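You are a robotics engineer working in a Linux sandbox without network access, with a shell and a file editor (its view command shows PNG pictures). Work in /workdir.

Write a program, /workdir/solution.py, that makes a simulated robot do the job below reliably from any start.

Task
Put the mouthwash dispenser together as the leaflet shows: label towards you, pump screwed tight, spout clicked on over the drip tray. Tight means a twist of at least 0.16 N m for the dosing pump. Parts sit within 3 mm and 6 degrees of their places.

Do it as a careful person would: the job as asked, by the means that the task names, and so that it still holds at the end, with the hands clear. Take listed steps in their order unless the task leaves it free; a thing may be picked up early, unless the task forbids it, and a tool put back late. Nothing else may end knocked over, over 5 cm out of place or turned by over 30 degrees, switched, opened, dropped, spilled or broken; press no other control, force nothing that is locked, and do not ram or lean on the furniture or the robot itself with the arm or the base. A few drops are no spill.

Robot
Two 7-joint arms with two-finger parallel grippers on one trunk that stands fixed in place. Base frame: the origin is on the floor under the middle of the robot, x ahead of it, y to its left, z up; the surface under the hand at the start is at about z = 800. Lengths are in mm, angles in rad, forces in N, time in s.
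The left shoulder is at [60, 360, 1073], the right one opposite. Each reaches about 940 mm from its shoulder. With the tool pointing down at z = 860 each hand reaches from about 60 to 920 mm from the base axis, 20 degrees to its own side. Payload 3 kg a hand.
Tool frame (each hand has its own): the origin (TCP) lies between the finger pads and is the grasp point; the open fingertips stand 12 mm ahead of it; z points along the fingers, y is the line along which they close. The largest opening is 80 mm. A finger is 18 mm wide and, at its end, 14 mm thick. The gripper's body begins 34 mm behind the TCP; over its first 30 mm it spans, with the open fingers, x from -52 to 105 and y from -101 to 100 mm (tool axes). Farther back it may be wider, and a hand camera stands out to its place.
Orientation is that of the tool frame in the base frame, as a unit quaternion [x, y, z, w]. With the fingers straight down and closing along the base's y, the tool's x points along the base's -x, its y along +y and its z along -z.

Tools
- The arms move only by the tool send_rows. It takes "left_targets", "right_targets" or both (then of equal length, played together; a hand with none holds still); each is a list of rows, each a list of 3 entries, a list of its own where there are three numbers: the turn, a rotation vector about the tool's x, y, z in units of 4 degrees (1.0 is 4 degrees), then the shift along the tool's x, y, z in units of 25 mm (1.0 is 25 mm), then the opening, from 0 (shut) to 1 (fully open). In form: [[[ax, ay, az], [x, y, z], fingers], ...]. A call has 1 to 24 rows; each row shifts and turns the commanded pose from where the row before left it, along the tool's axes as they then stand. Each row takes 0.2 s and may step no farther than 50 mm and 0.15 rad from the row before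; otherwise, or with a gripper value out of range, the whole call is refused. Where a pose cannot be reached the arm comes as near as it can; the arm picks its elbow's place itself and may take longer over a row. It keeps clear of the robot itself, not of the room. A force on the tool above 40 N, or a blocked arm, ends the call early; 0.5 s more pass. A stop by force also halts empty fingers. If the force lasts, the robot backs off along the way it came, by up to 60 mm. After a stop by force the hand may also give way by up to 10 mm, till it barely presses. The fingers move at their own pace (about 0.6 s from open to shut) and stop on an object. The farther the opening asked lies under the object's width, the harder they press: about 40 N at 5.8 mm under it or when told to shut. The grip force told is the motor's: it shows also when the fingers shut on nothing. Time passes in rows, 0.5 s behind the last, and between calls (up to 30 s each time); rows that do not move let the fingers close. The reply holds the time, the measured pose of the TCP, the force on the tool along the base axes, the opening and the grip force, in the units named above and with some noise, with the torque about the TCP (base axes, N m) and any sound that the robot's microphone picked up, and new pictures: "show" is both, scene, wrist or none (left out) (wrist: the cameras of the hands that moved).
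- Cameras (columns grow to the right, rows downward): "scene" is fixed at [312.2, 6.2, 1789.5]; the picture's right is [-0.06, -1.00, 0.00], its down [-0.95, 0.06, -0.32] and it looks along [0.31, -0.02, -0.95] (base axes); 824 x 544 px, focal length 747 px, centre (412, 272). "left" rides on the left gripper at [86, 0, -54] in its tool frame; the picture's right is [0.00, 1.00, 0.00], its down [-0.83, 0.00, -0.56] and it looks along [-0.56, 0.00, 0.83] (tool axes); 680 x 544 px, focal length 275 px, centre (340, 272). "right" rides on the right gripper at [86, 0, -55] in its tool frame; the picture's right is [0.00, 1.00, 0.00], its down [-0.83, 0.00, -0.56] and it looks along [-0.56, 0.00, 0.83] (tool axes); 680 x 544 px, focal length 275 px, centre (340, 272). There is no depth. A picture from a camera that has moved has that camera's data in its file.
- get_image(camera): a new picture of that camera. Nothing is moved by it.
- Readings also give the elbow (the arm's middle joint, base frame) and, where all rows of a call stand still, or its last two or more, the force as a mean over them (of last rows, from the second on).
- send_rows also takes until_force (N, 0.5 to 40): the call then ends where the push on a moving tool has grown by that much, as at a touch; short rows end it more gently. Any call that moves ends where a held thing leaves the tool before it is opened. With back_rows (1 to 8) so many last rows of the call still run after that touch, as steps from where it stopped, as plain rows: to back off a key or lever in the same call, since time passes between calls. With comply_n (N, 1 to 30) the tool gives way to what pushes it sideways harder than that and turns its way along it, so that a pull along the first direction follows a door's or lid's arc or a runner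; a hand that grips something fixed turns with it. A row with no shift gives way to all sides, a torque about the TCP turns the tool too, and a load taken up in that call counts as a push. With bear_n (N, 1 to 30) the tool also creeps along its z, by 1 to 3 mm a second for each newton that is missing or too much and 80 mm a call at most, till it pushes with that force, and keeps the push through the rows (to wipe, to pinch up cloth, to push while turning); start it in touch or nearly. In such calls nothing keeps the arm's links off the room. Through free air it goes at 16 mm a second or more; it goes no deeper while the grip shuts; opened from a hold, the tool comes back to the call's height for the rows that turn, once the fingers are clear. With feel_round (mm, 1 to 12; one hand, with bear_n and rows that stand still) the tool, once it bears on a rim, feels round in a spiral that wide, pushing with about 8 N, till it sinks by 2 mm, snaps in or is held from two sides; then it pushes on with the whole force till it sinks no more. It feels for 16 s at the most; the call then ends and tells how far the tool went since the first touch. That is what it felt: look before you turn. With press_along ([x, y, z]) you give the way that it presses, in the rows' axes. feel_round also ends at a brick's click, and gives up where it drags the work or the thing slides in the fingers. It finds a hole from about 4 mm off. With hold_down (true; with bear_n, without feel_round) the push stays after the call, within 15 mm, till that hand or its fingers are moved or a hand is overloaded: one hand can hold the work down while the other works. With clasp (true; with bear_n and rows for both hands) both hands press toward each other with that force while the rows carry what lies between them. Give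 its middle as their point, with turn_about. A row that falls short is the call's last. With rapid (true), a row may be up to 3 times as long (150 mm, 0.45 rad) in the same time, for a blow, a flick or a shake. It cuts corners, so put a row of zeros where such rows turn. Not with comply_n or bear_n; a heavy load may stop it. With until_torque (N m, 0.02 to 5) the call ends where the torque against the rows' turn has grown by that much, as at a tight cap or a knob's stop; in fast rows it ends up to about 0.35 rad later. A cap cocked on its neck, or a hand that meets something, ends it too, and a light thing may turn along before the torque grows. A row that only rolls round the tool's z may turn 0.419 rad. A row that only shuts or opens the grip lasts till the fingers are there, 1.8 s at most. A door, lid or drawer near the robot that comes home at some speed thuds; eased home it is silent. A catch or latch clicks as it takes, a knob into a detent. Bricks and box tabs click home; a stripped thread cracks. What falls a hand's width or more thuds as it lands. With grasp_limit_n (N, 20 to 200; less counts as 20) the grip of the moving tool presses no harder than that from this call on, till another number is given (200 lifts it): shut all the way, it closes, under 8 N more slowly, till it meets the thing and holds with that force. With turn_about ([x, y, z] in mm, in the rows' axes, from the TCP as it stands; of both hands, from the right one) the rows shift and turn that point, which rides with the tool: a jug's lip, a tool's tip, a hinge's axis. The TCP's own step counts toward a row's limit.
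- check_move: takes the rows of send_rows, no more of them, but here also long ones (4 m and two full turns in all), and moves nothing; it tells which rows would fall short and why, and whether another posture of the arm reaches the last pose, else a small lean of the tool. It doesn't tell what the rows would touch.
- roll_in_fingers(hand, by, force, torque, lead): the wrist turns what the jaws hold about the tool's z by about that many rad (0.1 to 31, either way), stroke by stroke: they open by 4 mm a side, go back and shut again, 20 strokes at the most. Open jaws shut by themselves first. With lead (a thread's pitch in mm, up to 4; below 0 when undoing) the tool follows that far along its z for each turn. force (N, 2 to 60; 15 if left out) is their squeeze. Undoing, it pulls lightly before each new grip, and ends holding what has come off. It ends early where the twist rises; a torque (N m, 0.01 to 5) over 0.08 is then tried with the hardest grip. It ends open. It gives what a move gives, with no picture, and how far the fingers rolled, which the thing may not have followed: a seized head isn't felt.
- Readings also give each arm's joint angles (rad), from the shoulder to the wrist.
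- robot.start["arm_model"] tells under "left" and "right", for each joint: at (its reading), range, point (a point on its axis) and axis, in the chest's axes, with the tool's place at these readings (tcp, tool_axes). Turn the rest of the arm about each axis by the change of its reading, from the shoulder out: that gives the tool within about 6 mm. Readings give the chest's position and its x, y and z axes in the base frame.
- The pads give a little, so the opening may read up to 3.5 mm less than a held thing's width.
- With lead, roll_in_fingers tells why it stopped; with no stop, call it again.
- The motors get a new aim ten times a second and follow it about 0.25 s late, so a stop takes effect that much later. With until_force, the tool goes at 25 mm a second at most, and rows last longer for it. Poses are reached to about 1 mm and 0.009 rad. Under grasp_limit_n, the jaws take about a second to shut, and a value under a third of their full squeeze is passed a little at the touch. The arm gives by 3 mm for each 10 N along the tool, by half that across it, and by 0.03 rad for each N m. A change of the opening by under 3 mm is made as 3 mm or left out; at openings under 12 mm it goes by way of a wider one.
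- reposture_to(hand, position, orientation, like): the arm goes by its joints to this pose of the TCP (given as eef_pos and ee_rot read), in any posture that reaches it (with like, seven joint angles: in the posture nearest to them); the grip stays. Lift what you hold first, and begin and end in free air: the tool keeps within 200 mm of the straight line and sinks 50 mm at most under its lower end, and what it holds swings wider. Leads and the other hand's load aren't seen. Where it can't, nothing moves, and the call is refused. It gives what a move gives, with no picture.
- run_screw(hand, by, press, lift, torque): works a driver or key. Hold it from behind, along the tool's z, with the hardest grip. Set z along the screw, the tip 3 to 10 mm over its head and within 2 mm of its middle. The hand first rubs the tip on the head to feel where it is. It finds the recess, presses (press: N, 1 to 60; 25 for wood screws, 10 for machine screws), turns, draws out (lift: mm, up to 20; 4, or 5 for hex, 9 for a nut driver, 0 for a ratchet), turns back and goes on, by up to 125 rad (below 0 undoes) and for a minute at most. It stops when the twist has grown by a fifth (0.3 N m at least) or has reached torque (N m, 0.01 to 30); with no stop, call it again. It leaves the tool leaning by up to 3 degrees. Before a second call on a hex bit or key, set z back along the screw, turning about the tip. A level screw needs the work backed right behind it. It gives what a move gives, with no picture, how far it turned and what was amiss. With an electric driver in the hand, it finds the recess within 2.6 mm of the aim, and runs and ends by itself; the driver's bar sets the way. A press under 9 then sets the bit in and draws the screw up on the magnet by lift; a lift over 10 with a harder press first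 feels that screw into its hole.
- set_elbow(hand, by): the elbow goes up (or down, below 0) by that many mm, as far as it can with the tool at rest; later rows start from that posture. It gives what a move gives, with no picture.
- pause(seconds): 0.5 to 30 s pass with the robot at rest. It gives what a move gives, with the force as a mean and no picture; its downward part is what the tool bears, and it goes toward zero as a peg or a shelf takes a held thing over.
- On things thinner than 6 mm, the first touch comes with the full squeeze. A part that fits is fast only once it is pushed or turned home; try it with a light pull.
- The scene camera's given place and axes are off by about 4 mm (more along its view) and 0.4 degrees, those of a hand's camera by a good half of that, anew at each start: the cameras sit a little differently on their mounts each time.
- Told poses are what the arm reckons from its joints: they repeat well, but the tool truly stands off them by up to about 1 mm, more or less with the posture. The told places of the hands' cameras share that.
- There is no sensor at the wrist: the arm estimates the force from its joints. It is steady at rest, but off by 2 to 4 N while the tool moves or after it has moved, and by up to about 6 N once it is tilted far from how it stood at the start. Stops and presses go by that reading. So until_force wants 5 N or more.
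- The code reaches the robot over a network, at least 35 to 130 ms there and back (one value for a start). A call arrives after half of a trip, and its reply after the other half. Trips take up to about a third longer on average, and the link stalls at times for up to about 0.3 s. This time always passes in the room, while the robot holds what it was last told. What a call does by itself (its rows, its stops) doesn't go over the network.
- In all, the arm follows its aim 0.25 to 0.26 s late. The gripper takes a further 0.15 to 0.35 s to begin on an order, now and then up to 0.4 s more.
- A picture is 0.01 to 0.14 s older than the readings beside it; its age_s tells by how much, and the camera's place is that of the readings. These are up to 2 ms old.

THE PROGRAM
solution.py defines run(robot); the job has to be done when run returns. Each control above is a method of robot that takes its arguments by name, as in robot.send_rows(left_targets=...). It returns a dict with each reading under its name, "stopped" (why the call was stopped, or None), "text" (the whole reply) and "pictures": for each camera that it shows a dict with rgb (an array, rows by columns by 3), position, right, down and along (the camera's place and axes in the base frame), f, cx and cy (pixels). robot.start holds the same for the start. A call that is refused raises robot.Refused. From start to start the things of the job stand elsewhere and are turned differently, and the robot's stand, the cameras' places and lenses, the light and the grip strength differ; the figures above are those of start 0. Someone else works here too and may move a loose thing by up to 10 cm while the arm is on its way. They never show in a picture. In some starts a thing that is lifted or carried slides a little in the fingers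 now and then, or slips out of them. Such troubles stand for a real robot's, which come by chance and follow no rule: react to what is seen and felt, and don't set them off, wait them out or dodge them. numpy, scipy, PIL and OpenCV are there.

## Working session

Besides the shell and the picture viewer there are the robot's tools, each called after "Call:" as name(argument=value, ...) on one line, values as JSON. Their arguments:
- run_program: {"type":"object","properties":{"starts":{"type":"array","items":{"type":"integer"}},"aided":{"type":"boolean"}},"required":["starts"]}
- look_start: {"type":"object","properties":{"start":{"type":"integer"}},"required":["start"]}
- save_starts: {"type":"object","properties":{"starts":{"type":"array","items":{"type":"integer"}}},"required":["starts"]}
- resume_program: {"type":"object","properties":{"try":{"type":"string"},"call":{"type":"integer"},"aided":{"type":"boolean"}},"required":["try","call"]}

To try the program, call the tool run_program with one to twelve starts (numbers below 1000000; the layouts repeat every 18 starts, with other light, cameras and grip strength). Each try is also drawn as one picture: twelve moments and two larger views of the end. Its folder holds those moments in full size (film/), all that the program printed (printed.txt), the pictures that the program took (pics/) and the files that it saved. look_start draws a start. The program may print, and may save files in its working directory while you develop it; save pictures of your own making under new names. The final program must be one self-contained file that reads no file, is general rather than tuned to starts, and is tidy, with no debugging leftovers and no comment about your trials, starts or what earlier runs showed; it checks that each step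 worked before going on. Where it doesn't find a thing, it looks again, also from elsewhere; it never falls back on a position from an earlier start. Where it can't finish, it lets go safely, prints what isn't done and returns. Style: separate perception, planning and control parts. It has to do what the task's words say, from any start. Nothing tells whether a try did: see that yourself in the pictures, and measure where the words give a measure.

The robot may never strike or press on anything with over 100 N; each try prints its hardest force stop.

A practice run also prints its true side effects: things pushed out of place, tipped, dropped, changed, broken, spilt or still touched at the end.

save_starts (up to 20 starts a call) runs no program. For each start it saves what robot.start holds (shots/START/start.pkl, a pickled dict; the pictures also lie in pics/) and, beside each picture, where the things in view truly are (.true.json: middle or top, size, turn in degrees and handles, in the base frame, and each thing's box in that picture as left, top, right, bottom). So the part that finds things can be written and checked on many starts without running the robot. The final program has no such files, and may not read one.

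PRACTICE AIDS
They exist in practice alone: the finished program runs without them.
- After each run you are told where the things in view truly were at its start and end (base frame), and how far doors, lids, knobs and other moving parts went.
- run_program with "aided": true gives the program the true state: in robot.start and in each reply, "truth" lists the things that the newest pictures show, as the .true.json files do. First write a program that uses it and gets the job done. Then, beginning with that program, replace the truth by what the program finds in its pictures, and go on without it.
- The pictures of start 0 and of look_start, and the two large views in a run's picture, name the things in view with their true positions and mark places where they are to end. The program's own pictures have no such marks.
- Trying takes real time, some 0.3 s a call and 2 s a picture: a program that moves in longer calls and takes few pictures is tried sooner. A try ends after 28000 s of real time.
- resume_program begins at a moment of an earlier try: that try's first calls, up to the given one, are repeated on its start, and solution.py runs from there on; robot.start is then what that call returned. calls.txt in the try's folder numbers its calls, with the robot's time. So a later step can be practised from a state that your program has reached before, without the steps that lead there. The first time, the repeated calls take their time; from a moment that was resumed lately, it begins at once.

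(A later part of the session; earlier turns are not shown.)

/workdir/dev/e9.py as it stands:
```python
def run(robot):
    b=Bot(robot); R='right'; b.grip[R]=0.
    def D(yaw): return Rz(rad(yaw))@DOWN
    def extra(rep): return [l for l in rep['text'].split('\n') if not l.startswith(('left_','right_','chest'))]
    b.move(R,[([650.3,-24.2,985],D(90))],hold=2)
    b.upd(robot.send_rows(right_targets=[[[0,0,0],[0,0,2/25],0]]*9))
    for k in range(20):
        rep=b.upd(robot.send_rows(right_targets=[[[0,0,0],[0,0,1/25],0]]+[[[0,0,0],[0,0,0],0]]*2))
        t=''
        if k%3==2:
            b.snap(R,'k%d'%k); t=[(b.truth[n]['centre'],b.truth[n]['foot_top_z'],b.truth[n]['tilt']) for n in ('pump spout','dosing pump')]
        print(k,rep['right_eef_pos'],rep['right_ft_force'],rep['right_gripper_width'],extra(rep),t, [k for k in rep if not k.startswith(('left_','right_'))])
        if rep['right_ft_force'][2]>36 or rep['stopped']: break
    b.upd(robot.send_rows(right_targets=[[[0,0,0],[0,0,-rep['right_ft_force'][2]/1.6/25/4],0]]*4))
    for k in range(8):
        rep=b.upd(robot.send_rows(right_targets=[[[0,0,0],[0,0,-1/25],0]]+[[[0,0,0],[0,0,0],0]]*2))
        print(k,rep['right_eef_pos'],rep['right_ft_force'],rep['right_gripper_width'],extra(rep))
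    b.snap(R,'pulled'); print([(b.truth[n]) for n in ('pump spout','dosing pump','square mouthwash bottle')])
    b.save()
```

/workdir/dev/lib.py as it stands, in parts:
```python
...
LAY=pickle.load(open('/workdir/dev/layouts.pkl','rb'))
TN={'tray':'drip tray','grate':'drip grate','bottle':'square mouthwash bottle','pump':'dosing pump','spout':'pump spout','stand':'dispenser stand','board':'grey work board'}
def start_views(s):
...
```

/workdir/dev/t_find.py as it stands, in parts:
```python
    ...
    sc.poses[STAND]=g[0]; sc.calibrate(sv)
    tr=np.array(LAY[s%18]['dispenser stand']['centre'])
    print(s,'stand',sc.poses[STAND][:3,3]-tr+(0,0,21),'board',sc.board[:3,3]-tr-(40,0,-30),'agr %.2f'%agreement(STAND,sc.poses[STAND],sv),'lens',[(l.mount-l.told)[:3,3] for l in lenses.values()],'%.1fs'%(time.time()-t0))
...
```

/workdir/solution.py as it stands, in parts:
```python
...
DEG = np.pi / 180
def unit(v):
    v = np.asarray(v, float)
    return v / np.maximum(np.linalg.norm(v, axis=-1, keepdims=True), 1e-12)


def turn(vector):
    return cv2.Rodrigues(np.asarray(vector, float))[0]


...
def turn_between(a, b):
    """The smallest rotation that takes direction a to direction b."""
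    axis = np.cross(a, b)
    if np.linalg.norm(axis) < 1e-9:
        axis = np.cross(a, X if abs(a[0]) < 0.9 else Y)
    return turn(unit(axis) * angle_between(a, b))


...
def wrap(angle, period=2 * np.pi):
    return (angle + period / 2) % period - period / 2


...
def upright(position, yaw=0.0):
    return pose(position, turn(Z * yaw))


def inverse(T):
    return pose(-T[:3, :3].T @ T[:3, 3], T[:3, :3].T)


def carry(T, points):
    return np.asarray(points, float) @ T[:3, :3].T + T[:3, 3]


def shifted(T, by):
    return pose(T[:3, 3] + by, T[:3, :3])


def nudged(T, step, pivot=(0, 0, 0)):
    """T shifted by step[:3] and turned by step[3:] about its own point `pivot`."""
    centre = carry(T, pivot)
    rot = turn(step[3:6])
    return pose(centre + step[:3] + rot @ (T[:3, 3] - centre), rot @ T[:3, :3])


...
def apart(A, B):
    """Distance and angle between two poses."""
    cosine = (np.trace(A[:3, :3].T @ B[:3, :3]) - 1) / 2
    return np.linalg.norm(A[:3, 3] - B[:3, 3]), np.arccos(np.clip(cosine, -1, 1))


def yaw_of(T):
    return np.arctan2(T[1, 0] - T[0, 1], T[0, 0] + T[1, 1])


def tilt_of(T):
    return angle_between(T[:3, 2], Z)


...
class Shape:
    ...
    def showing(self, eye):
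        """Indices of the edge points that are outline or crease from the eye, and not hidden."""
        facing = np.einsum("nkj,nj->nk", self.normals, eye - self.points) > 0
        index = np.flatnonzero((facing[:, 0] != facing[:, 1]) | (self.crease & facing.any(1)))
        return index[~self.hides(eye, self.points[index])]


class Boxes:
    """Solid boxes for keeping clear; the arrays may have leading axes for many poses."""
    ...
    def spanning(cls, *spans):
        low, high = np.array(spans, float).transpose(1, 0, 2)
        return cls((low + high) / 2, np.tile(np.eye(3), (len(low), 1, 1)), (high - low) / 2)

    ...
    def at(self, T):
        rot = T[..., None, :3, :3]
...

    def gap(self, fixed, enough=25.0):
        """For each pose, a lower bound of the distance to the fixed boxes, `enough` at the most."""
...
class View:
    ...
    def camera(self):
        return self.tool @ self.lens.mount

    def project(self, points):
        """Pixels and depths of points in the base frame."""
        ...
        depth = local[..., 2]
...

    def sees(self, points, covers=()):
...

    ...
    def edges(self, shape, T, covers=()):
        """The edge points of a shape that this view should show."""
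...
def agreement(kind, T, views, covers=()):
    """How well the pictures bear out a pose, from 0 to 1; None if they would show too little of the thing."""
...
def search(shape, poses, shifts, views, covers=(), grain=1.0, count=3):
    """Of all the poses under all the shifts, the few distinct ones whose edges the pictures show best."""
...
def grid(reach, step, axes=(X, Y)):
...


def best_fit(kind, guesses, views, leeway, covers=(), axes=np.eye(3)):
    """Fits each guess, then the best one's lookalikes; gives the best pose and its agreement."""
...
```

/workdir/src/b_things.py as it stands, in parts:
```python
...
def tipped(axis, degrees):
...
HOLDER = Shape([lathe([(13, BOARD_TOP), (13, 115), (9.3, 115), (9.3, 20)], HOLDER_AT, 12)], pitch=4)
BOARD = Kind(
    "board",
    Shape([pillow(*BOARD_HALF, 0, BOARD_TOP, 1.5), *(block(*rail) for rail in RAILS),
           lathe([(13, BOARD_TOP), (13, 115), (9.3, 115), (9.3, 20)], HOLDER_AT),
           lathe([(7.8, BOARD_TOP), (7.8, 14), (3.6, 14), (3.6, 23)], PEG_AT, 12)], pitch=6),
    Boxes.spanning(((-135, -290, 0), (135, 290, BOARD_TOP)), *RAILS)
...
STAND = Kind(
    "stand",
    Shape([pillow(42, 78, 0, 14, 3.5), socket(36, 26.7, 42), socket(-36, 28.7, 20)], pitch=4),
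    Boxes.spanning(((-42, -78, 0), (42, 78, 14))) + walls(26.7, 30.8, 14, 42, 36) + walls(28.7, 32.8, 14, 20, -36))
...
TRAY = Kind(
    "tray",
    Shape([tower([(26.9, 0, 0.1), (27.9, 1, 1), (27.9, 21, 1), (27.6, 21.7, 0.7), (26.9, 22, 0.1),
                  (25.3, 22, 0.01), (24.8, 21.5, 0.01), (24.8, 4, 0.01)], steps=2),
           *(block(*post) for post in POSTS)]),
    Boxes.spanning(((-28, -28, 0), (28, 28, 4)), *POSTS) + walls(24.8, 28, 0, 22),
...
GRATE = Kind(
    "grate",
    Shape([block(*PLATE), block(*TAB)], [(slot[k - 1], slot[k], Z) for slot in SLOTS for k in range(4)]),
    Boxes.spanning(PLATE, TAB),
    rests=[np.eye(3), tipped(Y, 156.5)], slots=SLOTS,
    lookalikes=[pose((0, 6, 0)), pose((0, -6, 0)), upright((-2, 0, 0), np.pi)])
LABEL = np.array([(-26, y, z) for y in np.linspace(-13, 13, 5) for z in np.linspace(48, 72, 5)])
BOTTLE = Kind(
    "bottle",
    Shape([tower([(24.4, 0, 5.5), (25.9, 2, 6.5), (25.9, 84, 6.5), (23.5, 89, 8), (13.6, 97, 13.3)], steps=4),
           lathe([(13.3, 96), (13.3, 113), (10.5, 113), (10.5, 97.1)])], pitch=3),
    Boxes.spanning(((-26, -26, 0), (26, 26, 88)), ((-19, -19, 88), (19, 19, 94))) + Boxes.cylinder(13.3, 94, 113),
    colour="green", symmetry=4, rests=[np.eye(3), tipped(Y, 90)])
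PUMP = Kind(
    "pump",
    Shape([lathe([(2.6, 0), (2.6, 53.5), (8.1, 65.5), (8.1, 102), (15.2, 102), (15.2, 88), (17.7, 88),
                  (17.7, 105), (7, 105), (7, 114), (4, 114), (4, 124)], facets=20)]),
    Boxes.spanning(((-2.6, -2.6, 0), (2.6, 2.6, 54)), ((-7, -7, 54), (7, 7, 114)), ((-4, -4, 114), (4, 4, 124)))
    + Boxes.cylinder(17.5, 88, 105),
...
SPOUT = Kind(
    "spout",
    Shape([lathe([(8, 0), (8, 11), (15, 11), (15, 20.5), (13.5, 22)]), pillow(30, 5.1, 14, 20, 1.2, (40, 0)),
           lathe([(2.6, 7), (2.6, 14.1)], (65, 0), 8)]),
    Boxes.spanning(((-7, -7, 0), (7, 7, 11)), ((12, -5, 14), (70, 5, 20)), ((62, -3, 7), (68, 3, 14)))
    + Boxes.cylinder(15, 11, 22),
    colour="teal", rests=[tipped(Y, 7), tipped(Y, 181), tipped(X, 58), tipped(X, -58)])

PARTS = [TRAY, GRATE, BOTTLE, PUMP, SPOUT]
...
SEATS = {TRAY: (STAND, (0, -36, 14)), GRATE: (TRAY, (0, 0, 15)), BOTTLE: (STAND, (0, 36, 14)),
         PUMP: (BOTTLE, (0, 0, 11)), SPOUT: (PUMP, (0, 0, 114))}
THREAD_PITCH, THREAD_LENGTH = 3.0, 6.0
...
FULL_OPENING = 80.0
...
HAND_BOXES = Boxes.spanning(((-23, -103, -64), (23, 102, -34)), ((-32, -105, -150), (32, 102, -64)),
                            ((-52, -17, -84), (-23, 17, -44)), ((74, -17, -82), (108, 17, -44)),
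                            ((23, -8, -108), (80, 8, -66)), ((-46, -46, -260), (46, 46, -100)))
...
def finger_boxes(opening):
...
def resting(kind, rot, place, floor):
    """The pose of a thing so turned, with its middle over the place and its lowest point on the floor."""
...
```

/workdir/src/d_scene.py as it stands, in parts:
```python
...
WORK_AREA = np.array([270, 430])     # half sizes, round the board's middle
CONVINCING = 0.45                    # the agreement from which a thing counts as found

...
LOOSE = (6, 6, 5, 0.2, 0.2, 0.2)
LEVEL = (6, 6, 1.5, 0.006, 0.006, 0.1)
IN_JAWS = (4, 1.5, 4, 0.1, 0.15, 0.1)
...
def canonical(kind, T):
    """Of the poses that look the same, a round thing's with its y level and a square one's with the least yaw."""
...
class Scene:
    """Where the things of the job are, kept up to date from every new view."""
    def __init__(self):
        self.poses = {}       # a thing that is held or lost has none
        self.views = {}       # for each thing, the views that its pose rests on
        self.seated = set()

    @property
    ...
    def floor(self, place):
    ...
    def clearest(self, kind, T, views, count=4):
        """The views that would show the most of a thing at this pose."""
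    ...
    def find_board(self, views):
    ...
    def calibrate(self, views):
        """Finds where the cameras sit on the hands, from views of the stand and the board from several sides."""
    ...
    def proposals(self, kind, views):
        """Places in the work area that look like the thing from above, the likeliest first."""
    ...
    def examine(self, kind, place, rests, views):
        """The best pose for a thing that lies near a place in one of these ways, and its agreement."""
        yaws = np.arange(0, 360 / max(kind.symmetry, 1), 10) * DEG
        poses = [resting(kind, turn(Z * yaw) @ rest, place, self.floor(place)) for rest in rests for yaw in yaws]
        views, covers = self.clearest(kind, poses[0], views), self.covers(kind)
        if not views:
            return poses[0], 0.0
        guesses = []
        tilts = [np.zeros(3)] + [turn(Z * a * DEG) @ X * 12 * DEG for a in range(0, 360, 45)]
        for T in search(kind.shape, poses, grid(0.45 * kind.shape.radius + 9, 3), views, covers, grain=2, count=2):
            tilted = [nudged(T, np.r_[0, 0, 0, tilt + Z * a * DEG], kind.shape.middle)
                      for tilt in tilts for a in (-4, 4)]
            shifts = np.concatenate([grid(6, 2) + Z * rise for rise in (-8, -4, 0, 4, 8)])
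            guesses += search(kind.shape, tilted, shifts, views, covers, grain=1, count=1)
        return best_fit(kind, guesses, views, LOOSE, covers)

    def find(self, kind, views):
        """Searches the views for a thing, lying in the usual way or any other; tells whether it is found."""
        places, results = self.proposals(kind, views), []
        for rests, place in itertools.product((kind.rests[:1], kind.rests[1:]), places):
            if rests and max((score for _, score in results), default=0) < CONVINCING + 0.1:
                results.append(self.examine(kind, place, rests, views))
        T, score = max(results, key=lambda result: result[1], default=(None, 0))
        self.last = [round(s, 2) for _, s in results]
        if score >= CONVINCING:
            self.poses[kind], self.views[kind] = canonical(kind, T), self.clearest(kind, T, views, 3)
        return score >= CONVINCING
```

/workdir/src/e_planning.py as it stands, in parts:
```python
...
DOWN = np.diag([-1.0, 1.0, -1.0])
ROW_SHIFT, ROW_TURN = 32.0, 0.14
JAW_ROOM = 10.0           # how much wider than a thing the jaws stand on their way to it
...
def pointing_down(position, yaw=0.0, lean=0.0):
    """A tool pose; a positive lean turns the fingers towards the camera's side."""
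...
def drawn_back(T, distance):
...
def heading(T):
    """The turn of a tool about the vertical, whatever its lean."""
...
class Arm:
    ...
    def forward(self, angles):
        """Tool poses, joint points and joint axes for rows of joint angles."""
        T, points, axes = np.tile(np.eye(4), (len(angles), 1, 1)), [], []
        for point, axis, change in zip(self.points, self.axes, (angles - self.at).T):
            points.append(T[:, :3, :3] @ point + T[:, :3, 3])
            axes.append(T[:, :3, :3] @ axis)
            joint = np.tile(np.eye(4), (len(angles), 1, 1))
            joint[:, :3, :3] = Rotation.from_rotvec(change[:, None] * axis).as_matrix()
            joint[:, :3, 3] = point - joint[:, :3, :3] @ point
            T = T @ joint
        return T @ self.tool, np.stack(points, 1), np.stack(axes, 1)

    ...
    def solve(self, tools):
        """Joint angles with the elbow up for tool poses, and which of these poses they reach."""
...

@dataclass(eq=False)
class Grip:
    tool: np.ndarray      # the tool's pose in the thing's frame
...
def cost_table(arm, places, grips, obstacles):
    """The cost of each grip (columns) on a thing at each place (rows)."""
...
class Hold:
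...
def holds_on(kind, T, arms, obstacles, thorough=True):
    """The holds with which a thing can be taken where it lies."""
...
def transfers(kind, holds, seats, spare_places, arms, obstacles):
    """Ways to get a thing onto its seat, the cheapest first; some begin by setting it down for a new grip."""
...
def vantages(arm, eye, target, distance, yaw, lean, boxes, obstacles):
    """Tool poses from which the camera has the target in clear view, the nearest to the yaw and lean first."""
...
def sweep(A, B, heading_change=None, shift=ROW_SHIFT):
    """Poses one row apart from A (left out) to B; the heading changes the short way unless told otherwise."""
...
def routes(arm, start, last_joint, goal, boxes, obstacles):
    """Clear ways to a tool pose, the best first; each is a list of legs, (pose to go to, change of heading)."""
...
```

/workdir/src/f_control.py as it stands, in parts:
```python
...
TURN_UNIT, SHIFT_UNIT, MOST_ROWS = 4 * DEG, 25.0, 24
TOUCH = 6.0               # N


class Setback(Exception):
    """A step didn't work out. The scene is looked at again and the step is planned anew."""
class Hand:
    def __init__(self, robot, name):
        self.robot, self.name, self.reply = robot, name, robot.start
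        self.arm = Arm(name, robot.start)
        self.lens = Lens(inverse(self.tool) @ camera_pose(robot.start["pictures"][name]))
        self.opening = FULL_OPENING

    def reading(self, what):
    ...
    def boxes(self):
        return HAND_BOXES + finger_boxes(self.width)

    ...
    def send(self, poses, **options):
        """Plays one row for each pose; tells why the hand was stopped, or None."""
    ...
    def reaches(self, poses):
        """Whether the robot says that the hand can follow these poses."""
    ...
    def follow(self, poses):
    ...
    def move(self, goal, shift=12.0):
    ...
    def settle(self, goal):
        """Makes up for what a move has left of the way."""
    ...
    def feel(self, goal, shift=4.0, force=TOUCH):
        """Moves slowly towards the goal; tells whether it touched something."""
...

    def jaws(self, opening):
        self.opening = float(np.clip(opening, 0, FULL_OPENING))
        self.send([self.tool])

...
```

```bash
cd /workdir && export OMP_NUM_THREADS=1 && python - <<'E'
p='src/d_scene.py'; s=open(p).read()
s=s.replace('''        self.poses = {}       # a thing that is held or lost has none
        self.views = {}       # for each thing, the views that its pose rests on
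        self.seated = set()
''','''        self.poses = {}                # a thing that is held or was never seen has none
        self.views = {}                # for each thing, the views that its pose rests on
        self.missing = {kind: [] for kind in (STAND, *PARTS)}   # things to be found, with the views since they went
        self.seated = []
        self.faces = np.zeros((4, 2))  # for each side of the bottle: how much of it looked pale, and how much was seen
''')
s=s.replace("            guesses += search(kind.shape, tilted, shifts, views, covers, grain=1, count=1)","            guesses += [T, *search(kind.shape, tilted, shifts, views, covers, grain=1, count=1)]")
a=s.index("    def find(self, kind, views)")
s=s[:a]+'''    def find(self, kind):
        """Searches the views for a missing thing, lying in the usual way or any other; tells whether it is found."""
        views = self.missing[kind][-8:]
        enough = CONVINCING + 0.1 * (len(views) < 2)
        places, results = self.proposals(kind, views), []
        for rests, place in itertools.product((kind.rests[:1], kind.rests[1:]), places):
            if rests and max((score for _, score in results), default=0) < CONVINCING + 0.15:
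                results.append(self.examine(kind, place, rests, views))
        T, score = max(results, key=lambda result: result[1], default=(None, 0))
        if score < enough:
            return False
        if kind is STAND:
            for part in self.seated:
                self.put(part, T @ inverse(self.poses[STAND]) @ self.poses[part])
        self.put(kind, T, self.clearest(kind, T, views, 3))
        if kind is BOTTLE:
            self.faces[:] = 0
            for view in views:
                self.read_label(view)
        return True

    def put(self, kind, T, views=()):
        self.poses[kind], self.views[kind] = canonical(kind, T), list(views)
        self.missing.pop(kind, None)

    def lose(self, kind, views=()):
        """Marks a thing as missing; its last pose is still kept clear of."""
        self.missing[kind] = list(views)
        if kind in self.seated:
            self.seated.remove(kind)

    def disturb(self, *kinds):
        """These things may have been nudged: earlier views no longer count for them."""
        for kind in kinds:
            self.views[kind] = []

    def observe(self, view):
        for views in self.missing.values():
            views.append(view)
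        for kind in (STAND, *PARTS):
            if kind in self.poses and kind not in self.missing:
                self.track(kind, view)
        if BOTTLE in self.poses and BOTTLE not in self.missing:
            self.read_label(view)

    def track(self, kind, view):
        """Refines a thing's pose by a new view, or notices that it has gone."""
        T, covers = self.poses[kind], self.covers(kind)
        eye = view.camera[:3, 3]
        shown = len(view.edges(kind.shape, T, covers).points) / len(kind.shape.showing(carry(inverse(T), eye)))
        fixed = kind is STAND or kind in self.seated
        if shown < (0.3 if fixed else 0.6) or np.linalg.norm(carry(T, kind.shape.middle) - eye) > 280:
            return
        leeway = LEVEL if fixed else LOOSE
        seen_at, score = best_fit(kind, [T], [view], leeway, covers)
        if score < DOUBTFUL:
            if kind not in self.seated:
                self.lose(kind, [view])
                self.find(kind)
            return
        views = self.clearest(kind, T, [*self.views[kind], view], 3)
        if len(views) > 1 and score < 1.6 * (agreement(kind, T, [view], covers) or 0) + 0.25:
            self.put(kind, best_fit(kind, [T, seen_at], views, leeway, covers)[0], views)
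        else:
            self.put(kind, seen_at, [view])

    def in_jaws(self, kind, expected, view):
        """A held thing's pose in the tool frame, or None if the view doesn't show it there."""
        axes, covers = view.tool[:3, :3], self.covers(kind)
        guesses = [view.tool @ expected]
        for reach, swings in ((6, range(-9, 10, 3)), (20, range(-60, 61, 6))):
            poses = [view.tool @ pose(rot=tipped(Y, swing)) @ expected for swing in swings]
            guesses += search(kind.shape, poses, grid(reach, reach / 6, axes.T[::2]), [view], covers, 0.7, 2)
            T, score = best_fit(kind, guesses, [view], IN_JAWS, covers, axes)
            if score > CONVINCING + 0.1:
                break
        return inverse(view.tool) @ T if score > DOUBTFUL else None

    def read_label(self, view):
        """Notes which sides of the bottle look pale, and turns its pose so that the label is on its -x side."""
        for k in range(4):
            T = self.poses[BOTTLE] @ upright((0, 0, 0), k * np.pi / 2)
            points = carry(T, LABEL)
            facing = np.dot(unit(points.mean(0) - view.camera[:3, 3]), T[:3, 0])
            columns, rows = view.project(points[view.sees(points, self.covers(BOTTLE))])[0].round().astype(int).T
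            if facing > 0.25:
                self.faces[k] += facing * np.array([np.sum(view.features[rows, columns, 1] > -0.25), len(rows)])
        k = self.label_side()
        if k:
            self.poses[BOTTLE] = self.poses[BOTTLE] @ upright((0, 0, 0), k * np.pi / 2)
            self.faces = np.roll(self.faces, -k, axis=0)

    def label_side(self):
        """The side of the bottle that carries the label, or None while that is unclear."""
        pale, seen = self.faces.T
        share = np.where(seen > 4, pale / np.maximum(seen, 1), np.nan)
        labelled, bare = np.flatnonzero(share > 0.5), np.flatnonzero(share < 0.25)
        if len(labelled) == 1:
            return labelled[0]
        return 6 - bare.sum() if len(bare) == 3 else None

    def seats(self, kind):
        """The poses in which a part may be set into the dispenser; the pump's are before it is screwed down."""
        parent, offset = SEATS[kind]
        place, yaw = carry(self.poses[parent], offset), yaw_of(self.poses[STAND])
        if kind is GRATE:
            yaw += wrap(yaw_of(self.poses[TRAY]) - yaw, np.pi / 2)
        turns = {TRAY: range(0, 360, 90), PUMP: range(0, 360, 15), SPOUT: [-90]}.get(kind, [0])
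        return [upright(place + Z * THREAD_LENGTH * (kind is PUMP), yaw + a * DEG) for a in turns]

    def off_seat(self, kind, T):
        """How far a pose is from the part's seat: sideways, upwards, and the angle."""
        seat = min(self.seats(kind), key=lambda seat: apart(seat, T)[1])
        offset = carry(T, kind.shape.middle) - carry(seat, kind.shape.middle)
        return np.linalg.norm(offset[:2]), offset[2], apart(seat, T)[1] if kind.symmetry else tilt_of(T)

    def spare_places(self, kind):
        """Poses in which a part could be left lying in the usual way, well clear of everything."""
        obstacles, poses = self.obstacles(kind), []
        for spot in SPARE_SPOTS:
            place = carry(self.board, (*spot, 0))
            poses += [resting(kind, turn(Z * a * DEG) @ kind.rests[0], place, self.floor(place))
                      for a in range(0, 360, 30)]
        lifted = np.array([shifted(T, Z * 30) for T in poses])
        return [T for T, low, high in zip(poses, kind.boxes.at(np.array(poses)).gap(obstacles),
                                          kind.boxes.at(lifted).gap(obstacles)) if low > -1.5 and high > 24]
'''
s=s.replace("CONVINCING = 0.45                    # the agreement from which a thing counts as found","SPARE_SPOTS = [(-215, -110), (-215, 110), (-45, 205)]\nCONVINCING, DOUBTFUL = 0.45, 0.33    # agreements from which a thing counts as found, and under which as gone")
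open(p,'w').write(s)
p='src/b_things.py'; s=open(p).read()
s=s.replace('''tipped(X, 58), tipped(X, -58)])''','''tipped(X, 58), tipped(X, -58)],
    lookalikes=[nudged(np.eye(4), (0, 0, 0, *(axis * 8 * DEG)), (0, 0, 17)) for axis in (X, -X, Y, -Y)])''')
open(p,'w').write(s)
p='src/f_control.py'; s=open(p).read()
s=s.replace("return HAND_BOXES + finger_boxes(self.width)","return HAND_BOXES + finger_boxes(max(self.width, self.opening))")
s=s.replace('''    def jaws(self''','''    def press(self, most):
        """Pushes straight down, harder and harder, till something snaps; tells whether it did."""
        snapped, pushed = False, 0.0
        while not snapped and self.reading("ft_force")[2] < most and pushed < 1.5 * most / STIFFNESS:
            step = 2.5 if self.reading("ft_force")[2] < 12 else 1.2
            stopped = self.send([shifted(self.tool, -Z * step)] * 3)
            snapped, pushed = "heard" in self.reply, pushed + step
            if stopped:
                return snapped
        self.send(self.path([(shifted(self.tool, Z * max(self.reading("ft_force")[2], 0) / STIFFNESS), None)], 5))
        return snapped

    def screw(self, turns, torque):
        """Rolls what is between the jaws clockwise; tells whether the twist rose to the torque."""
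        self.reply = self.robot.roll_in_fingers(hand=self.name, by=turns * 2 * np.pi, force=15, torque=torque,
                                                lead=THREAD_PITCH)
        self.opening = self.width
        return "torque asked for" in (self.reply["stopped"] or "")

    def jaws(self''')
s=s.replace("TOUCH = 6.0               # N","TOUCH = 6.0               # N\nSTIFFNESS = 1.6           # N for each mm that the hand is told to go into something")
open(p,'w').write(s)
E
cat > src/g_task.py <<'E'


# ======================================================================================
# The job
# ======================================================================================

SCREW_TORQUE = 0.3        # N m; well over what counts as tight, and well under what turns the stand
CLICK_FORCE = 34.0        # N at the most
MOST_SETBACKS = 30

# Heights over its seat at which a part halts to be lined up; the first is clear of the seat's rim.
HALTS = {TRAY: (17,), GRATE: (16,), BOTTLE: (39,), PUMP: (110, 46), SPOUT: (20,)}

# Looks at the work area by the left hand, mirrored for the right: target on the board, distance, yaw, lean.
SURVEY = [((0, 170), 270, 0, 10), ((0, 110), 270, 80, 20), ((-40, 20), 230, -20, -25), ((0, 150), 260, -85, 0)]


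@dataclass
class Load:
    kind: Kind
    hand: Hand
    in_jaws: np.ndarray   # the thing's pose in the tool frame
    firm: bool            # whether the grip is good enough to seat it with

    @property
    def pose(self):
        return self.hand.tool @ self.in_jaws

    def tool_for(self, T):
        return T @ inverse(self.in_jaws)


class Job:
    def __init__(self, robot):
        self.hands = [Hand(robot, name) for name in ("left", "right")]
        self.arms = [hand.arm for hand in self.hands]
        self.scene = Scene()
        self.load = None
        self.tight = self.clicked = False
        self.failed = []      # tool poses that didn't work out

    def hand_of(self, arm):
        return self.hands[self.arms.index(arm)]

    # ---- moving and looking ----

    def obstacles(self):
        obstacles = self.scene.obstacles()
        if any(kind not in self.scene.poses and not (self.load and self.load.kind is kind) for kind in PARTS[:3]):
            obstacles += Boxes.spanning(((*-WORK_AREA, 0), (*WORK_AREA, 125))).at(self.scene.board)
        return obstacles

    def travel(self, hand, goal, onward=()):
        """Takes a hand to a pose on a clear way, if it can get there and on to the further poses."""
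        for other in self.hands:
            if other is not hand and goal is not hand.arm.home:
                self.park(other)
        boxes = hand.boxes + self.load.kind.boxes.at(self.load.in_jaws) if self.load else hand.boxes
        for legs in routes(hand.arm, hand.tool, hand.reading("joint angles")[6], goal, boxes, self.obstacles())[:3]:
            path = hand.path(legs) or [goal]
            if hand.reaches([*path, *onward]):
                hand.follow(path)
                return True
        return False

    def park(self, hand):
        if apart(hand.tool, hand.arm.home)[0] > 20 and not self.travel(hand, hand.arm.home):
            raise Setback(f"the {hand.name} hand has no clear way back")

    def look(self, hand):
        view = hand.look()
        if self.load:
            self.check_grip()
            in_jaws = self.scene.in_jaws(self.load.kind, self.load.in_jaws, view)
            if in_jaws is None:
                raise Setback(f"the {self.load.kind.name} can't be made out in the jaws")
            self.load.in_jaws = in_jaws
            view.covers.append((self.load.kind.shape, view.tool @ in_jaws))
        self.scene.observe(view)
        return view

    def look_at(self, hands, target, distance, yaw, lean):
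        """A view of the target from about this side, or None if no hand can get there."""
        options = [(cost + apart(hand.tool, T)[0] / 200, hand, T) for hand in hands for cost, T in
                   vantages(hand.arm, hand.lens.mount[:3, 3], target, distance, yaw, lean, hand.boxes, self.obstacles())]
        for _, hand, T in sorted(options, key=lambda option: option[0]):
            if self.travel(hand, T):
                return self.look(hand)
        return None

    def look_round(self):
        views = []
        for hand in sorted(self.hands, key=lambda hand: -apart(hand.tool, hand.arm.home)[0]):
            hand.opening, side = FULL_OPENING, hand.arm.side
            for (x, y), distance, yaw, lean in SURVEY:
                target = carry(self.scene.board, (x, side * y, 20))
                views.append(self.look_at([hand], target, distance, side * yaw * DEG, lean * DEG))
        return [view for view in views if view]

    def survey(self):
        """Finds the board and the stand, and calibrates the cameras on them."""
        scene = self.scene
        if BOARD not in scene.poses and not scene.find_board([hand.view() for hand in self.hands]):
            for hand in self.hands:
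                hand.move(shifted(hand.arm.home, (120, -hand.arm.side * 150, 60)), ROW_SHIFT)
            if not scene.find_board([hand.look() for hand in self.hands]):
                raise Setback("the work board is not in sight")
        views = self.look_round()
        if not scene.find(STAND):
            raise Setback("the stand is not in sight")
        scene.calibrate(views)

    def locate(self, kind):
        """Makes sure that a thing's pose is known, looking again from other sides as need be."""
        scene = self.scene
        if kind not in scene.missing or len(scene.missing[kind]) > 1 and scene.find(kind):
            return
        if kind in scene.poses:
            place = carry(scene.poses[kind], kind.shape.middle)
            for yaw in (0, 80, -80):
                self.look_at(self.hands, np.r_[place[:2], scene.floor(place)], 250, yaw * DEG, 10 * DEG)
                if len(scene.missing[kind]) > 1 and scene.find(kind):
                    return
        self.look_round()
        if not scene.find(kind):
            raise Setback(f"the {kind.name} is not in sight")

    def find_label(self):
        scene = self.scene
        for _ in range(4):
            if scene.label_side() is not None or BOTTLE in scene.missing:
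                break
            T = scene.poses[BOTTLE] @ upright((0, 0, 0), np.argmin(scene.faces[:, 1]) * np.pi / 2)
            self.look_at(self.hands, carry(T, LABEL.mean(0)), 200, np.arctan2(T[1, 0], T[0, 0]), -25 * DEG)
        if scene.label_side() is None:
            raise Setback("the bottle's label is not in sight")

    # ---- taking and carrying ----

    def plan(self, kind, holds):
        scene = self.scene
        options = transfers(kind, holds, scene.seats(kind), lambda: scene.spare_places(kind), self.arms,
                            scene.obstacles(kind))
        return sorted(options, key=lambda option: option.cost + self.misgiving(option.goal @ option.hold.grip.tool))

    def misgiving(self, tool):
        """An extra cost for tool poses like those that didn't work out."""
        return sum(6 for other in self.failed if apart(tool, other)[0] < 12 and apart(tool, other)[1] < 9 * DEG)

    def take(self, kind):
        scene = self.scene
        self.locate(kind)
        if kind is BOTTLE:
            self.find_label()
        planned_for = scene.poses[kind]
        holds = holds_on(kind, planned_for, self.arms, scene.obstacles(kind))
        for hold in holds:
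            hold.cost += self.misgiving(planned_for @ hold.tool)
        for hold in list(dict.fromkeys(option.hold for option in self.plan(kind, holds)))[:6]:
            hand, tool = self.hand_of(hold.arm), planned_for @ hold.tool
            hand.opening = hold.opening
            self.failed.append(tool)
            if self.travel(hand, drawn_back(tool, 70), [tool]):
                break
        else:
            raise Setback(f"the hand can't get at the {kind.name}")
        self.close_in(hand, kind, hold.tool, planned_for)
        hand.jaws(0)
        if not -4 < hand.width - hold.grip.width < 3 or hand.width < EMPTY:
            self.let_go(hand, hold.opening)
            scene.lose(kind)
            raise Setback(f"the jaws missed the {kind.name}")
        self.failed.pop()
        self.load = Load(kind, hand, inverse(hold.grip.tool), hold.grip.seats)
        del scene.poses[kind]
        self.lift()
        self.look(hand)

    def close_in(self, hand, kind, grasp, planned_for):
        """Brings the open jaws round a thing, looking on the way; `grasp` is the tool's pose in the thing's frame."""
        scene = self.scene
        for back in (30, 0):
            self.look(hand)
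            tool = scene.poses[kind] @ grasp
            distance, angle = apart(tool, planned_for @ grasp)
            if kind in scene.missing or distance > 8 or angle > 12 * DEG:
                self.failed.pop()
                raise Setback(f"the {kind.name} is not where it was")
            if back:
                hand.move(drawn_back(tool, back))
        hand.settle(drawn_back(tool, 30))
        if hand.feel(tool, 5.0, TOUCH + 2) and apart(hand.tool, tool)[0] > 3:
            hand.move(drawn_back(hand.tool, 50))
            scene.disturb(kind)
            raise Setback(f"the fingers touched something on their way to the {kind.name}")

    def lift(self):
        """Raises the load clear of where it lay, straight up or back along the fingers, whichever has more room."""
        hand, start = self.load.hand, self.load.hand.tool
        boxes, obstacles = hand.boxes + self.load.kind.boxes.at(self.load.in_jaws), self.obstacles()
        height = HALTS[self.load.kind][0] if self.scene.off_seat(self.load.kind, self.load.pose)[0] < 8 else 18
        ends = [shifted(start, Z * height), drawn_back(start, height / max(-start[2, 2], 0.5))]
        hand.move(max(ends, key=lambda end: boxes.at(sweep(start, end, shift=3)).gap(obstacles).sum()), 8.0)

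    def check_grip(self):
        load = self.load
        if load.hand.width < EMPTY:
            self.load = None
            place = carry(load.pose, load.kind.shape.middle)
            self.scene.put(load.kind, resting(load.kind, load.kind.rests[0], place, self.scene.floor(place)))
            self.scene.lose(load.kind)
            raise Setback(f"the {load.kind.name} slipped out of the jaws")

    def let_go(self, hand, opening):
        hand.jaws(opening)
        hand.move(drawn_back(hand.tool, 60))

    def deliver(self):
        """Takes the load to its seat, or to a spare place if it needs another grip first."""
        load = self.load
        grip = Grip(inverse(load.in_jaws), load.hand.width, seats=load.firm)
        for option in self.plan(load.kind, [Hold(load.hand.arm, grip, grip.tool, grip.opening, 0)])[:6]:
            tool = option.goal @ grip.tool
            self.failed.append(tool)
            height = HALTS[load.kind][0] if option.seating else 14
            if self.travel(load.hand, shifted(tool, Z * height), [tool, drawn_back(tool, 60)]):
                (self.seat if option.seating else self.set_down)(option.goal)
                self.failed.pop()
                return
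        raise Setback(f"there is no way to put the {load.kind.name} down")

    def line_up(self, goal, height):
        """Holds the load this high over where `goal()` says, looking till it is there."""
        hand = self.load.hand
        for _ in range(4):
            self.look(hand)
            tool = shifted(self.load.tool_for(goal()), Z * height)
            distance, angle = apart(hand.tool, tool)
            if distance > 25 or angle > 20 * DEG:
                raise Setback(f"the {self.load.kind.name} is no longer lined up")
            hand.settle(tool)
            if distance < 1.2 and angle < 1.5 * DEG:
                break

    def release(self):
        """Opens the jaws, backs off, and looks how the thing lies."""
        load, scene = self.load, self.scene
        self.check_grip()
        scene.put(load.kind, load.pose)
        self.load = None
        self.let_go(load.hand, load.hand.width + JAW_ROOM)
        self.look(load.hand)

    def set_down(self, goal):
        load = self.load
        self.look(load.hand)
        load.hand.move(shifted(load.tool_for(goal), Z * 12))
        load.hand.feel(shifted(load.tool_for(goal), -Z * 3))
        self.release()

    def seat(self, planned):
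        load, hand, scene, kind = self.load, self.load.hand, self.scene, self.load.kind

        def goal():
            if STAND in scene.missing:
                raise Setback("the stand is not where it was")
            seat = min(scene.seats(kind), key=lambda seat: apart(seat, planned)[1])
            return seat if kind.symmetry else pose(seat[:3, 3], turn_between(load.pose[:3, 2], Z) @ load.pose[:3, :3])

        scene.disturb(STAND, *scene.seated)
        for height in HALTS[kind]:
            if height < HALTS[kind][0] and hand.feel(shifted(load.tool_for(goal()), Z * height), 5.0):
                break
            self.line_up(goal, height)
        else:
            hand.feel(shifted(load.tool_for(goal()), -Z * 2.5), 3.0)
        self.check_grip()
        scene.disturb(STAND, *scene.seated)
        if scene.off_seat(kind, load.pose)[1] > SEATED_WITHIN[kind]:
            hand.move(shifted(hand.tool, Z * (goal()[2, 3] + HALTS[kind][0] - load.pose[2, 3])), 8.0)
            self.failed.pop()
            raise Setback(f"the {kind.name} didn't go in")
        if kind is SPOUT:
            self.clicked = hand.press(CLICK_FORCE)
        self.release()
        self.check_seat(kind)

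    def check_seat(self, kind):
        scene = self.scene
        if kind not in scene.missing:
            sideways, upwards, angle = scene.off_seat(kind, scene.poses[kind])
            if sideways < 2.2 and upwards < SEATED_WITHIN[kind] and angle < 4.5 * DEG:
                scene.seated.append(kind)
                return
        raise Setback(f"the {kind.name} doesn't sit right")

    def tighten(self):
        """Screws the pump down from above till the twist has risen, and checks that it has sunk."""
        scene = self.scene
        grips = [Grip(pointing_down((0, 0, 99), a * DEG), 37.5) for a in range(0, 360, 15)]
        planned_for = upright(scene.poses[PUMP][:3, 3])
        options = [(cost + abs(arm.solve((planned_for @ grip.tool)[None])[0][0, 6] - arm.limits[6].mean()), arm, grip)
                   for arm in self.arms
                   for grip, cost in zip(grips, cost_table(arm, [planned_for], grips, scene.obstacles(PUMP))[0])
                   if np.isfinite(cost)]
        for _, arm, grip in sorted(options, key=lambda option: option[0])[:6]:
            hand, tool = self.hand_of(arm), planned_for @ grip.tool
            hand.opening = grip.opening
            if self.travel(hand, drawn_back(tool, 50), [tool]):
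                break
        else:
            raise Setback("the hand can't get at the pump's collar")
        scene.disturb(STAND, *scene.seated)
        self.look(hand)
        tool = upright(carry(scene.poses[PUMP], (0, 0, 96.5)) - Z * 96.5) @ grip.tool
        if STAND in scene.missing or apart(tool, hand.tool)[0] > 58:
            raise Setback("the dispenser is not where it was")
        hand.settle(drawn_back(tool, 32))
        if hand.feel(tool, 5.0, TOUCH + 2):
            hand.move(drawn_back(tool, 50))
            raise Setback("the fingers touched the pump on their way to its collar")
        risen = hand.screw(2.6, SCREW_TORQUE) or hand.screw(1, SCREW_TORQUE)
        scene.put(PUMP, shifted(scene.poses[PUMP], Z * (hand.tool[2, 3] - tool[2, 3])))
        self.let_go(hand, grip.opening)
        scene.disturb(STAND, *scene.seated)
        scene.seated.remove(PUMP)
        self.look(hand)
        self.check_seat(PUMP)
        self.tight = risen and scene.off_seat(PUMP, scene.poses[PUMP])[1] < 1.8 - THREAD_LENGTH
        if not self.tight:
            raise Setback("the pump is not screwed down yet")

    # ---- the whole ----

    def undone(self):
        steps = [f"the {kind.name} is not in its place" for kind in PARTS if kind not in self.scene.seated]
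        return steps + ["the pump is not tight"] * (not self.tight) + ["the spout is not clicked on"] * (not self.clicked)

    def step(self):
        scene = self.scene
        if self.load:
            self.check_grip()
            return self.deliver()
        if STAND not in scene.poses:
            return self.survey()
        for kind in (STAND, BOTTLE, TRAY, SPOUT, GRATE, PUMP):
            self.locate(kind)
        if PUMP in scene.seated and not self.tight:
            return self.tighten()
        return self.take(next(kind for kind in PARTS if kind not in scene.seated))

    def work(self):
        setbacks = 0
        while setbacks < MOST_SETBACKS and len(self.scene.seated) < len(PARTS):
            try:
                self.step()
            except Setback as setback:
                setbacks += 1
                print(f"Setback: {setback}.")
        for hand in self.hands:
            self.park(hand)


def run(robot):
    job = Job(robot)
    job.work()
    undone = job.undone()
    print("Not done: " + "; ".join(undone) + "." if undone else "The dispenser is put together.")
E
python - <<'E'
p='/workdir/src/g_task.py'; s=open(p).read()
s=s.replace("MOST_SETBACKS = 30\n","EMPTY = 0.8               # mm; jaws that read less hold nothing\nMOST_SETBACKS = 30\n")
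s=s.replace("\n# Looks at the work","# How high over its seat a part may stand and count as set in; the spout sinks further as it clicks.\nSEATED_WITHIN = {TRAY: 2.2, GRATE: 2.5, BOTTLE: 2.5, PUMP: 2.5, SPOUT: 4.0}\n\n# Looks at the work")
open(p,'w').write(s)
p='/workdir/src/e_planning.py'; s=open(p).read()
s=s.replace("@dataclass\nclass Hold","@dataclass(eq=False)\nclass Hold")
open(p,'w').write(s)
E
cat > dev/hook.py <<'E'


# ---- development hook ----
import pickle as _pk, time as _tm, functools as _ft
np.set_printoptions(precision=1,suppress=True,linewidth=200)
_TN={'tray':'drip tray','grate':'drip grate','bottle':'square mouthwash bottle','pump':'dosing pump','spout':'pump spout','stand':'dispenser stand'}
_S=dict(n=0,job=None,clock=0,log=[])
def _p(*a): print('%5.0f'%_S['clock'],*a,flush=True)
def _wrap(cls,name,after=None,before=None):
    f=getattr(cls,name)
    def g(self,*a,**k):
        if before: before(self,*a,**k)
        r=f(self,*a,**k)
        if after: after(self,r,*a,**k)
        return r
    setattr(cls,name,g)
def _sent(h,r,*a,**k):
    _S['clock']=h.reply['clock']
    if r or 'heard' in h.reply: _p('   stop:',r,h.reply.get('heard',''),h.tool[:3,3],'F',h.reading('ft_force'),'w',h.width)
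_wrap(Hand,'send',_sent)
_wrap(Hand,'screw',lambda h,r,*a:_p('   screw',r,h.reply['stopped'],h.reply.get('fingers rolled'),h.tool[:3,3],h.reply.get('heard','')))
_wrap(Hand,'jaws',lambda h,r,o:_p('   jaws %.0f -> %.1f'%(o,h.width)))
_wrap(Hand,'reaches',lambda h,r,p:r or _p('   not reachable',p[-1][:3,3]))
def _tool(T): return '%s head %.0f lean %.0f'%(T[:3,3],heading(T)/DEG,np.arccos(min(1,-T[2,2]))/DEG)
_look0=Job.look
def _look(job,hand):
    try: return _look0(job,hand)
    finally:
        sc=job.scene; v=hand.view(); _S['n']+=1; poses={k:T for k,T in sc.poses.items() if k is not BOARD}
        if job.load: poses[job.load.kind]=v.tool@job.load.in_jaws
        truth={t['name']:t for t in hand.reply.get('truth') or []}; out=[]
        im=np.ascontiguousarray((255*(v.rgb[...,::-1]/255.)**.7).astype(np.uint8))
        for k,T in poses.items():
            cov=[(j.shape,U) for j,U in poses.items() if j is not k]+[(HOLDER,sc.board)]
            for q in v.edges(k.shape,T,cov).pixels: cv2.circle(im,(int(q[0]*16),int(q[1]*16)),8,(255,0,255) if k in sc.missing else (0,0,255),-1,cv2.LINE_AA,4)
            if np.linalg.norm(carry(T,k.shape.middle)-v.camera[:3,3])<220:
                a=agreement(k,T,[v],cov); t=truth.get(_TN[k.name])
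                if a is not None: out.append('%s%s %.2f%s'%(k.name,'?'*(k in sc.missing),a,' %s'%(carry(T,k.shape.middle)-t['centre']) if t else ''))
        cv2.putText(im,str(_S['n']),(5,20),0,.7,(0,255,255),2); cv2.imwrite('dbg%03d.jpg'%_S['n'],im)
        _S['log'].append(dict(n=_S['n'],hand=hand.name,tcp=hand.reading('eef_pos'),width=hand.width,told=hand.lens.told,mount=hand.lens.mount,pic=hand.reply['pictures'][hand.name],poses={k.name:T for k,T in poses.items()},board=sc.board,load=job.load and job.load.kind.name))
        if out or STAND in sc.poses: _p('  look',_S['n'],hand.name[0],_tool(hand.tool),'|',', '.join(out))
Job.look=_look
_wrap(Job,'take',None,lambda j,k:_p('TAKE',k.name))
_wrap(Job,'seat',None,lambda j,g:_p('SEAT',j.load.kind.name))
_wrap(Job,'set_down',None,lambda j,g:_p('SET DOWN',j.load.kind.name,g[:3,3]))
_wrap(Job,'tighten',None,lambda j:_p('TIGHTEN'))
_wrap(Scene,'find',lambda s,r,k:_p('  find',k.name,r,'%s tilt %.0f'%(carry(s.poses[k],k.shape.middle),tilt_of(s.poses[k])/DEG) if r else ''))
_wrap(Scene,'off_seat',lambda s,r,k,T:r[0]<8 and _p('   off seat %s %.1f %.1f %.1f'%(k.name,r[0],r[1],r[2]/DEG)))
_run0=run
def run(robot):
    try: _run0(robot)
    finally: _pk.dump(_S['log'],open('log.pkl','wb'))
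E
cat > dev/build.sh <<'E'
#!/bin/bash
cd /workdir; if [ "$1" = final ]; then cat src/*.py > solution.py; else cat src/*.py dev/hook.py > solution.py; fi; python -c "import solution" && python -m pyflakes solution.py 2>/dev/null | head
E
chmod +x dev/build.sh; dev/build.sh
```

```text
(no output)
```

Call:
run_program(starts=[3], aided=true)

```text
start 3: the program crashed; ended at 529 s after 400 calls; force stops 0; side effects: none; picture: runs/017_start3/film.png
truly, at the start (base frame, mm): drip tray middle [594.0, 336.0, 818.0], turned -140.0 degrees; drip grate middle [618.0, 137.0, 820.0], turned 178.0 degrees; square mouthwash bottle middle [795.0, 184.0, 865.0], turned 49.0 degrees; dosing pump middle [620.0, -6.0, 822.0], turned -96.0 degrees; pump spout middle [797.0, 311.0, 818.0], turned 41.0 degrees; dispenser stand middle [700.0, 90.0, 830.0], turned -90.0 degrees; mug middle [800.0, 620.0, 847.0], turned 0.0 degrees; grey work board middle [740.0, 90.0, 857.0], turned -90.0 degrees; check stamp middle [900.0, -310.0, 834.0], turned -90.0 degrees; cleaning check card middle [730.0, -390.0, 800.0], turned -88.0 degrees
truly, at the end (base frame, mm): drip tray middle [701.0, 55.0, 834.0], turned 90.0 degrees; drip grate middle [701.0, 55.0, 849.0], turned -90.0 degrees; square mouthwash bottle middle [566.0, 98.0, 830.0], turned 61.0 degrees; dosing pump middle [620.0, -6.0, 822.0], turned -96.0 degrees; pump spout middle [797.0, 311.0, 818.0], turned 41.0 degrees; dispenser stand middle [700.0, 90.0, 830.0], turned -90.0 degrees; grey work board middle [740.0, 90.0, 857.0], turned -90.0 degrees; dispenser leaflet middle [983.0, 90.0, 933.0], turned -90.0 degrees; measuring jug middle [970.0, 420.0, 872.0], turned 140.0 degrees
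truly, parts that move: glass cleaner spray trigger turns from 0 (shut) to 20 (open) degrees: -0 at the start, -0 to -0 on the way, -0 at the end; bathroom cleaner spray trigger turns from 0 (shut) to 20 (open) degrees: -0 at the start, -0 to -0 on the way, -0 at the end
0 [-1.4 -1.9 -1.9]
  510    stop: stopped in row 7 (left hand): the force on the tool changed by as much as was asked; the commanded pose now lies on the row's line, as far along as the tool got  [700.7 128.5 935.6] F [ 1.6 -1.1  0.7] w 51.1
  510    off seat bottle 1.6 27.8 0.8
Setback: the bottle didn't go in.
  512 SEAT bottle
  513   look 69 l [700.2 130.3 947.1] head -179 lean 2 | stand 0.64 [-0.8  2.3 -2.8], tray 0.36 [-0.8 -2.8 -4.5], grate 0.82 [ 1.8 -1.4  2. ], bottle 0.70 [-1.9 -2.  -2. ]
  518    stop: stopped in row 5 (left hand): the force on the tool changed by as much as was asked; the commanded pose now lies on the row's line, as far along as the tool got  [700.4 130.6 937.2] F [-0.4  0.2  0.9] w 51.1
  518    off seat bottle 1.0 29.4 0.3
Setback: the bottle didn't go in.
  520 SEAT bottle
  521   look 70 l [699.9 129.7 947.3] head -179 lean 1 | stand 0.68 [-0.9  2.4 -2.7], tray 0.40 [-1.6 -2.9 -4.7], grate 0.80 [ 1.6 -1.5  1.9], bottle 0.70 [-2.  -1.9 -1.8]
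  526    stop: stopped in row 6 (left hand): the force on the tool changed by as much as was asked; the commanded pose now lies on the row's line, as far along as the tool got  [699.9 128.6 935.8] F [ 0.  -0.9  0.4] w 51.1
  526    off seat bottle 1.6 27.9 0.7
Setback: the bottle didn't go in.
  529    stop: stopped in row 7 (left hand): the held thing left the tool; the commanded pose is now the measured one  [610.7 205.7 991.2] F [ 0.8  0.9 -0.4] w 41.4
Traceback (most recent call last):
  File "solution.py", line 1783, in run
    try: _run0(robot)
         ~~~~~^^^^^^^
  File "solution.py", line 1730, in run
    job.work()
    ~~~~~~~~^^
  File "solution.py", line 1725, in work
    self.park(hand)
    ~~~~~~~~~^^^^^^
  File "solution.py", line 1431, in park
    if apart(hand.tool, hand.arm.home)[0] > 20 and not self.travel(hand, hand.arm.home):
                                                       ~~~~~~~~~~~^^^^^^^^^^^^^^^^^^^^^
  File "solution.py", line 1426, in travel
    hand.follow(path)
    ~~~~~~~~~~~^^^^^^
  File "solution.py", line 1313, in follow
    raise Setback(f"the {self.name} hand was stopped: {stopped}")
<run_path>.Setback: the left hand was stopped: stopped in row 7 (left hand): the held thing left the tool; the commanded pose is now the measured one
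```

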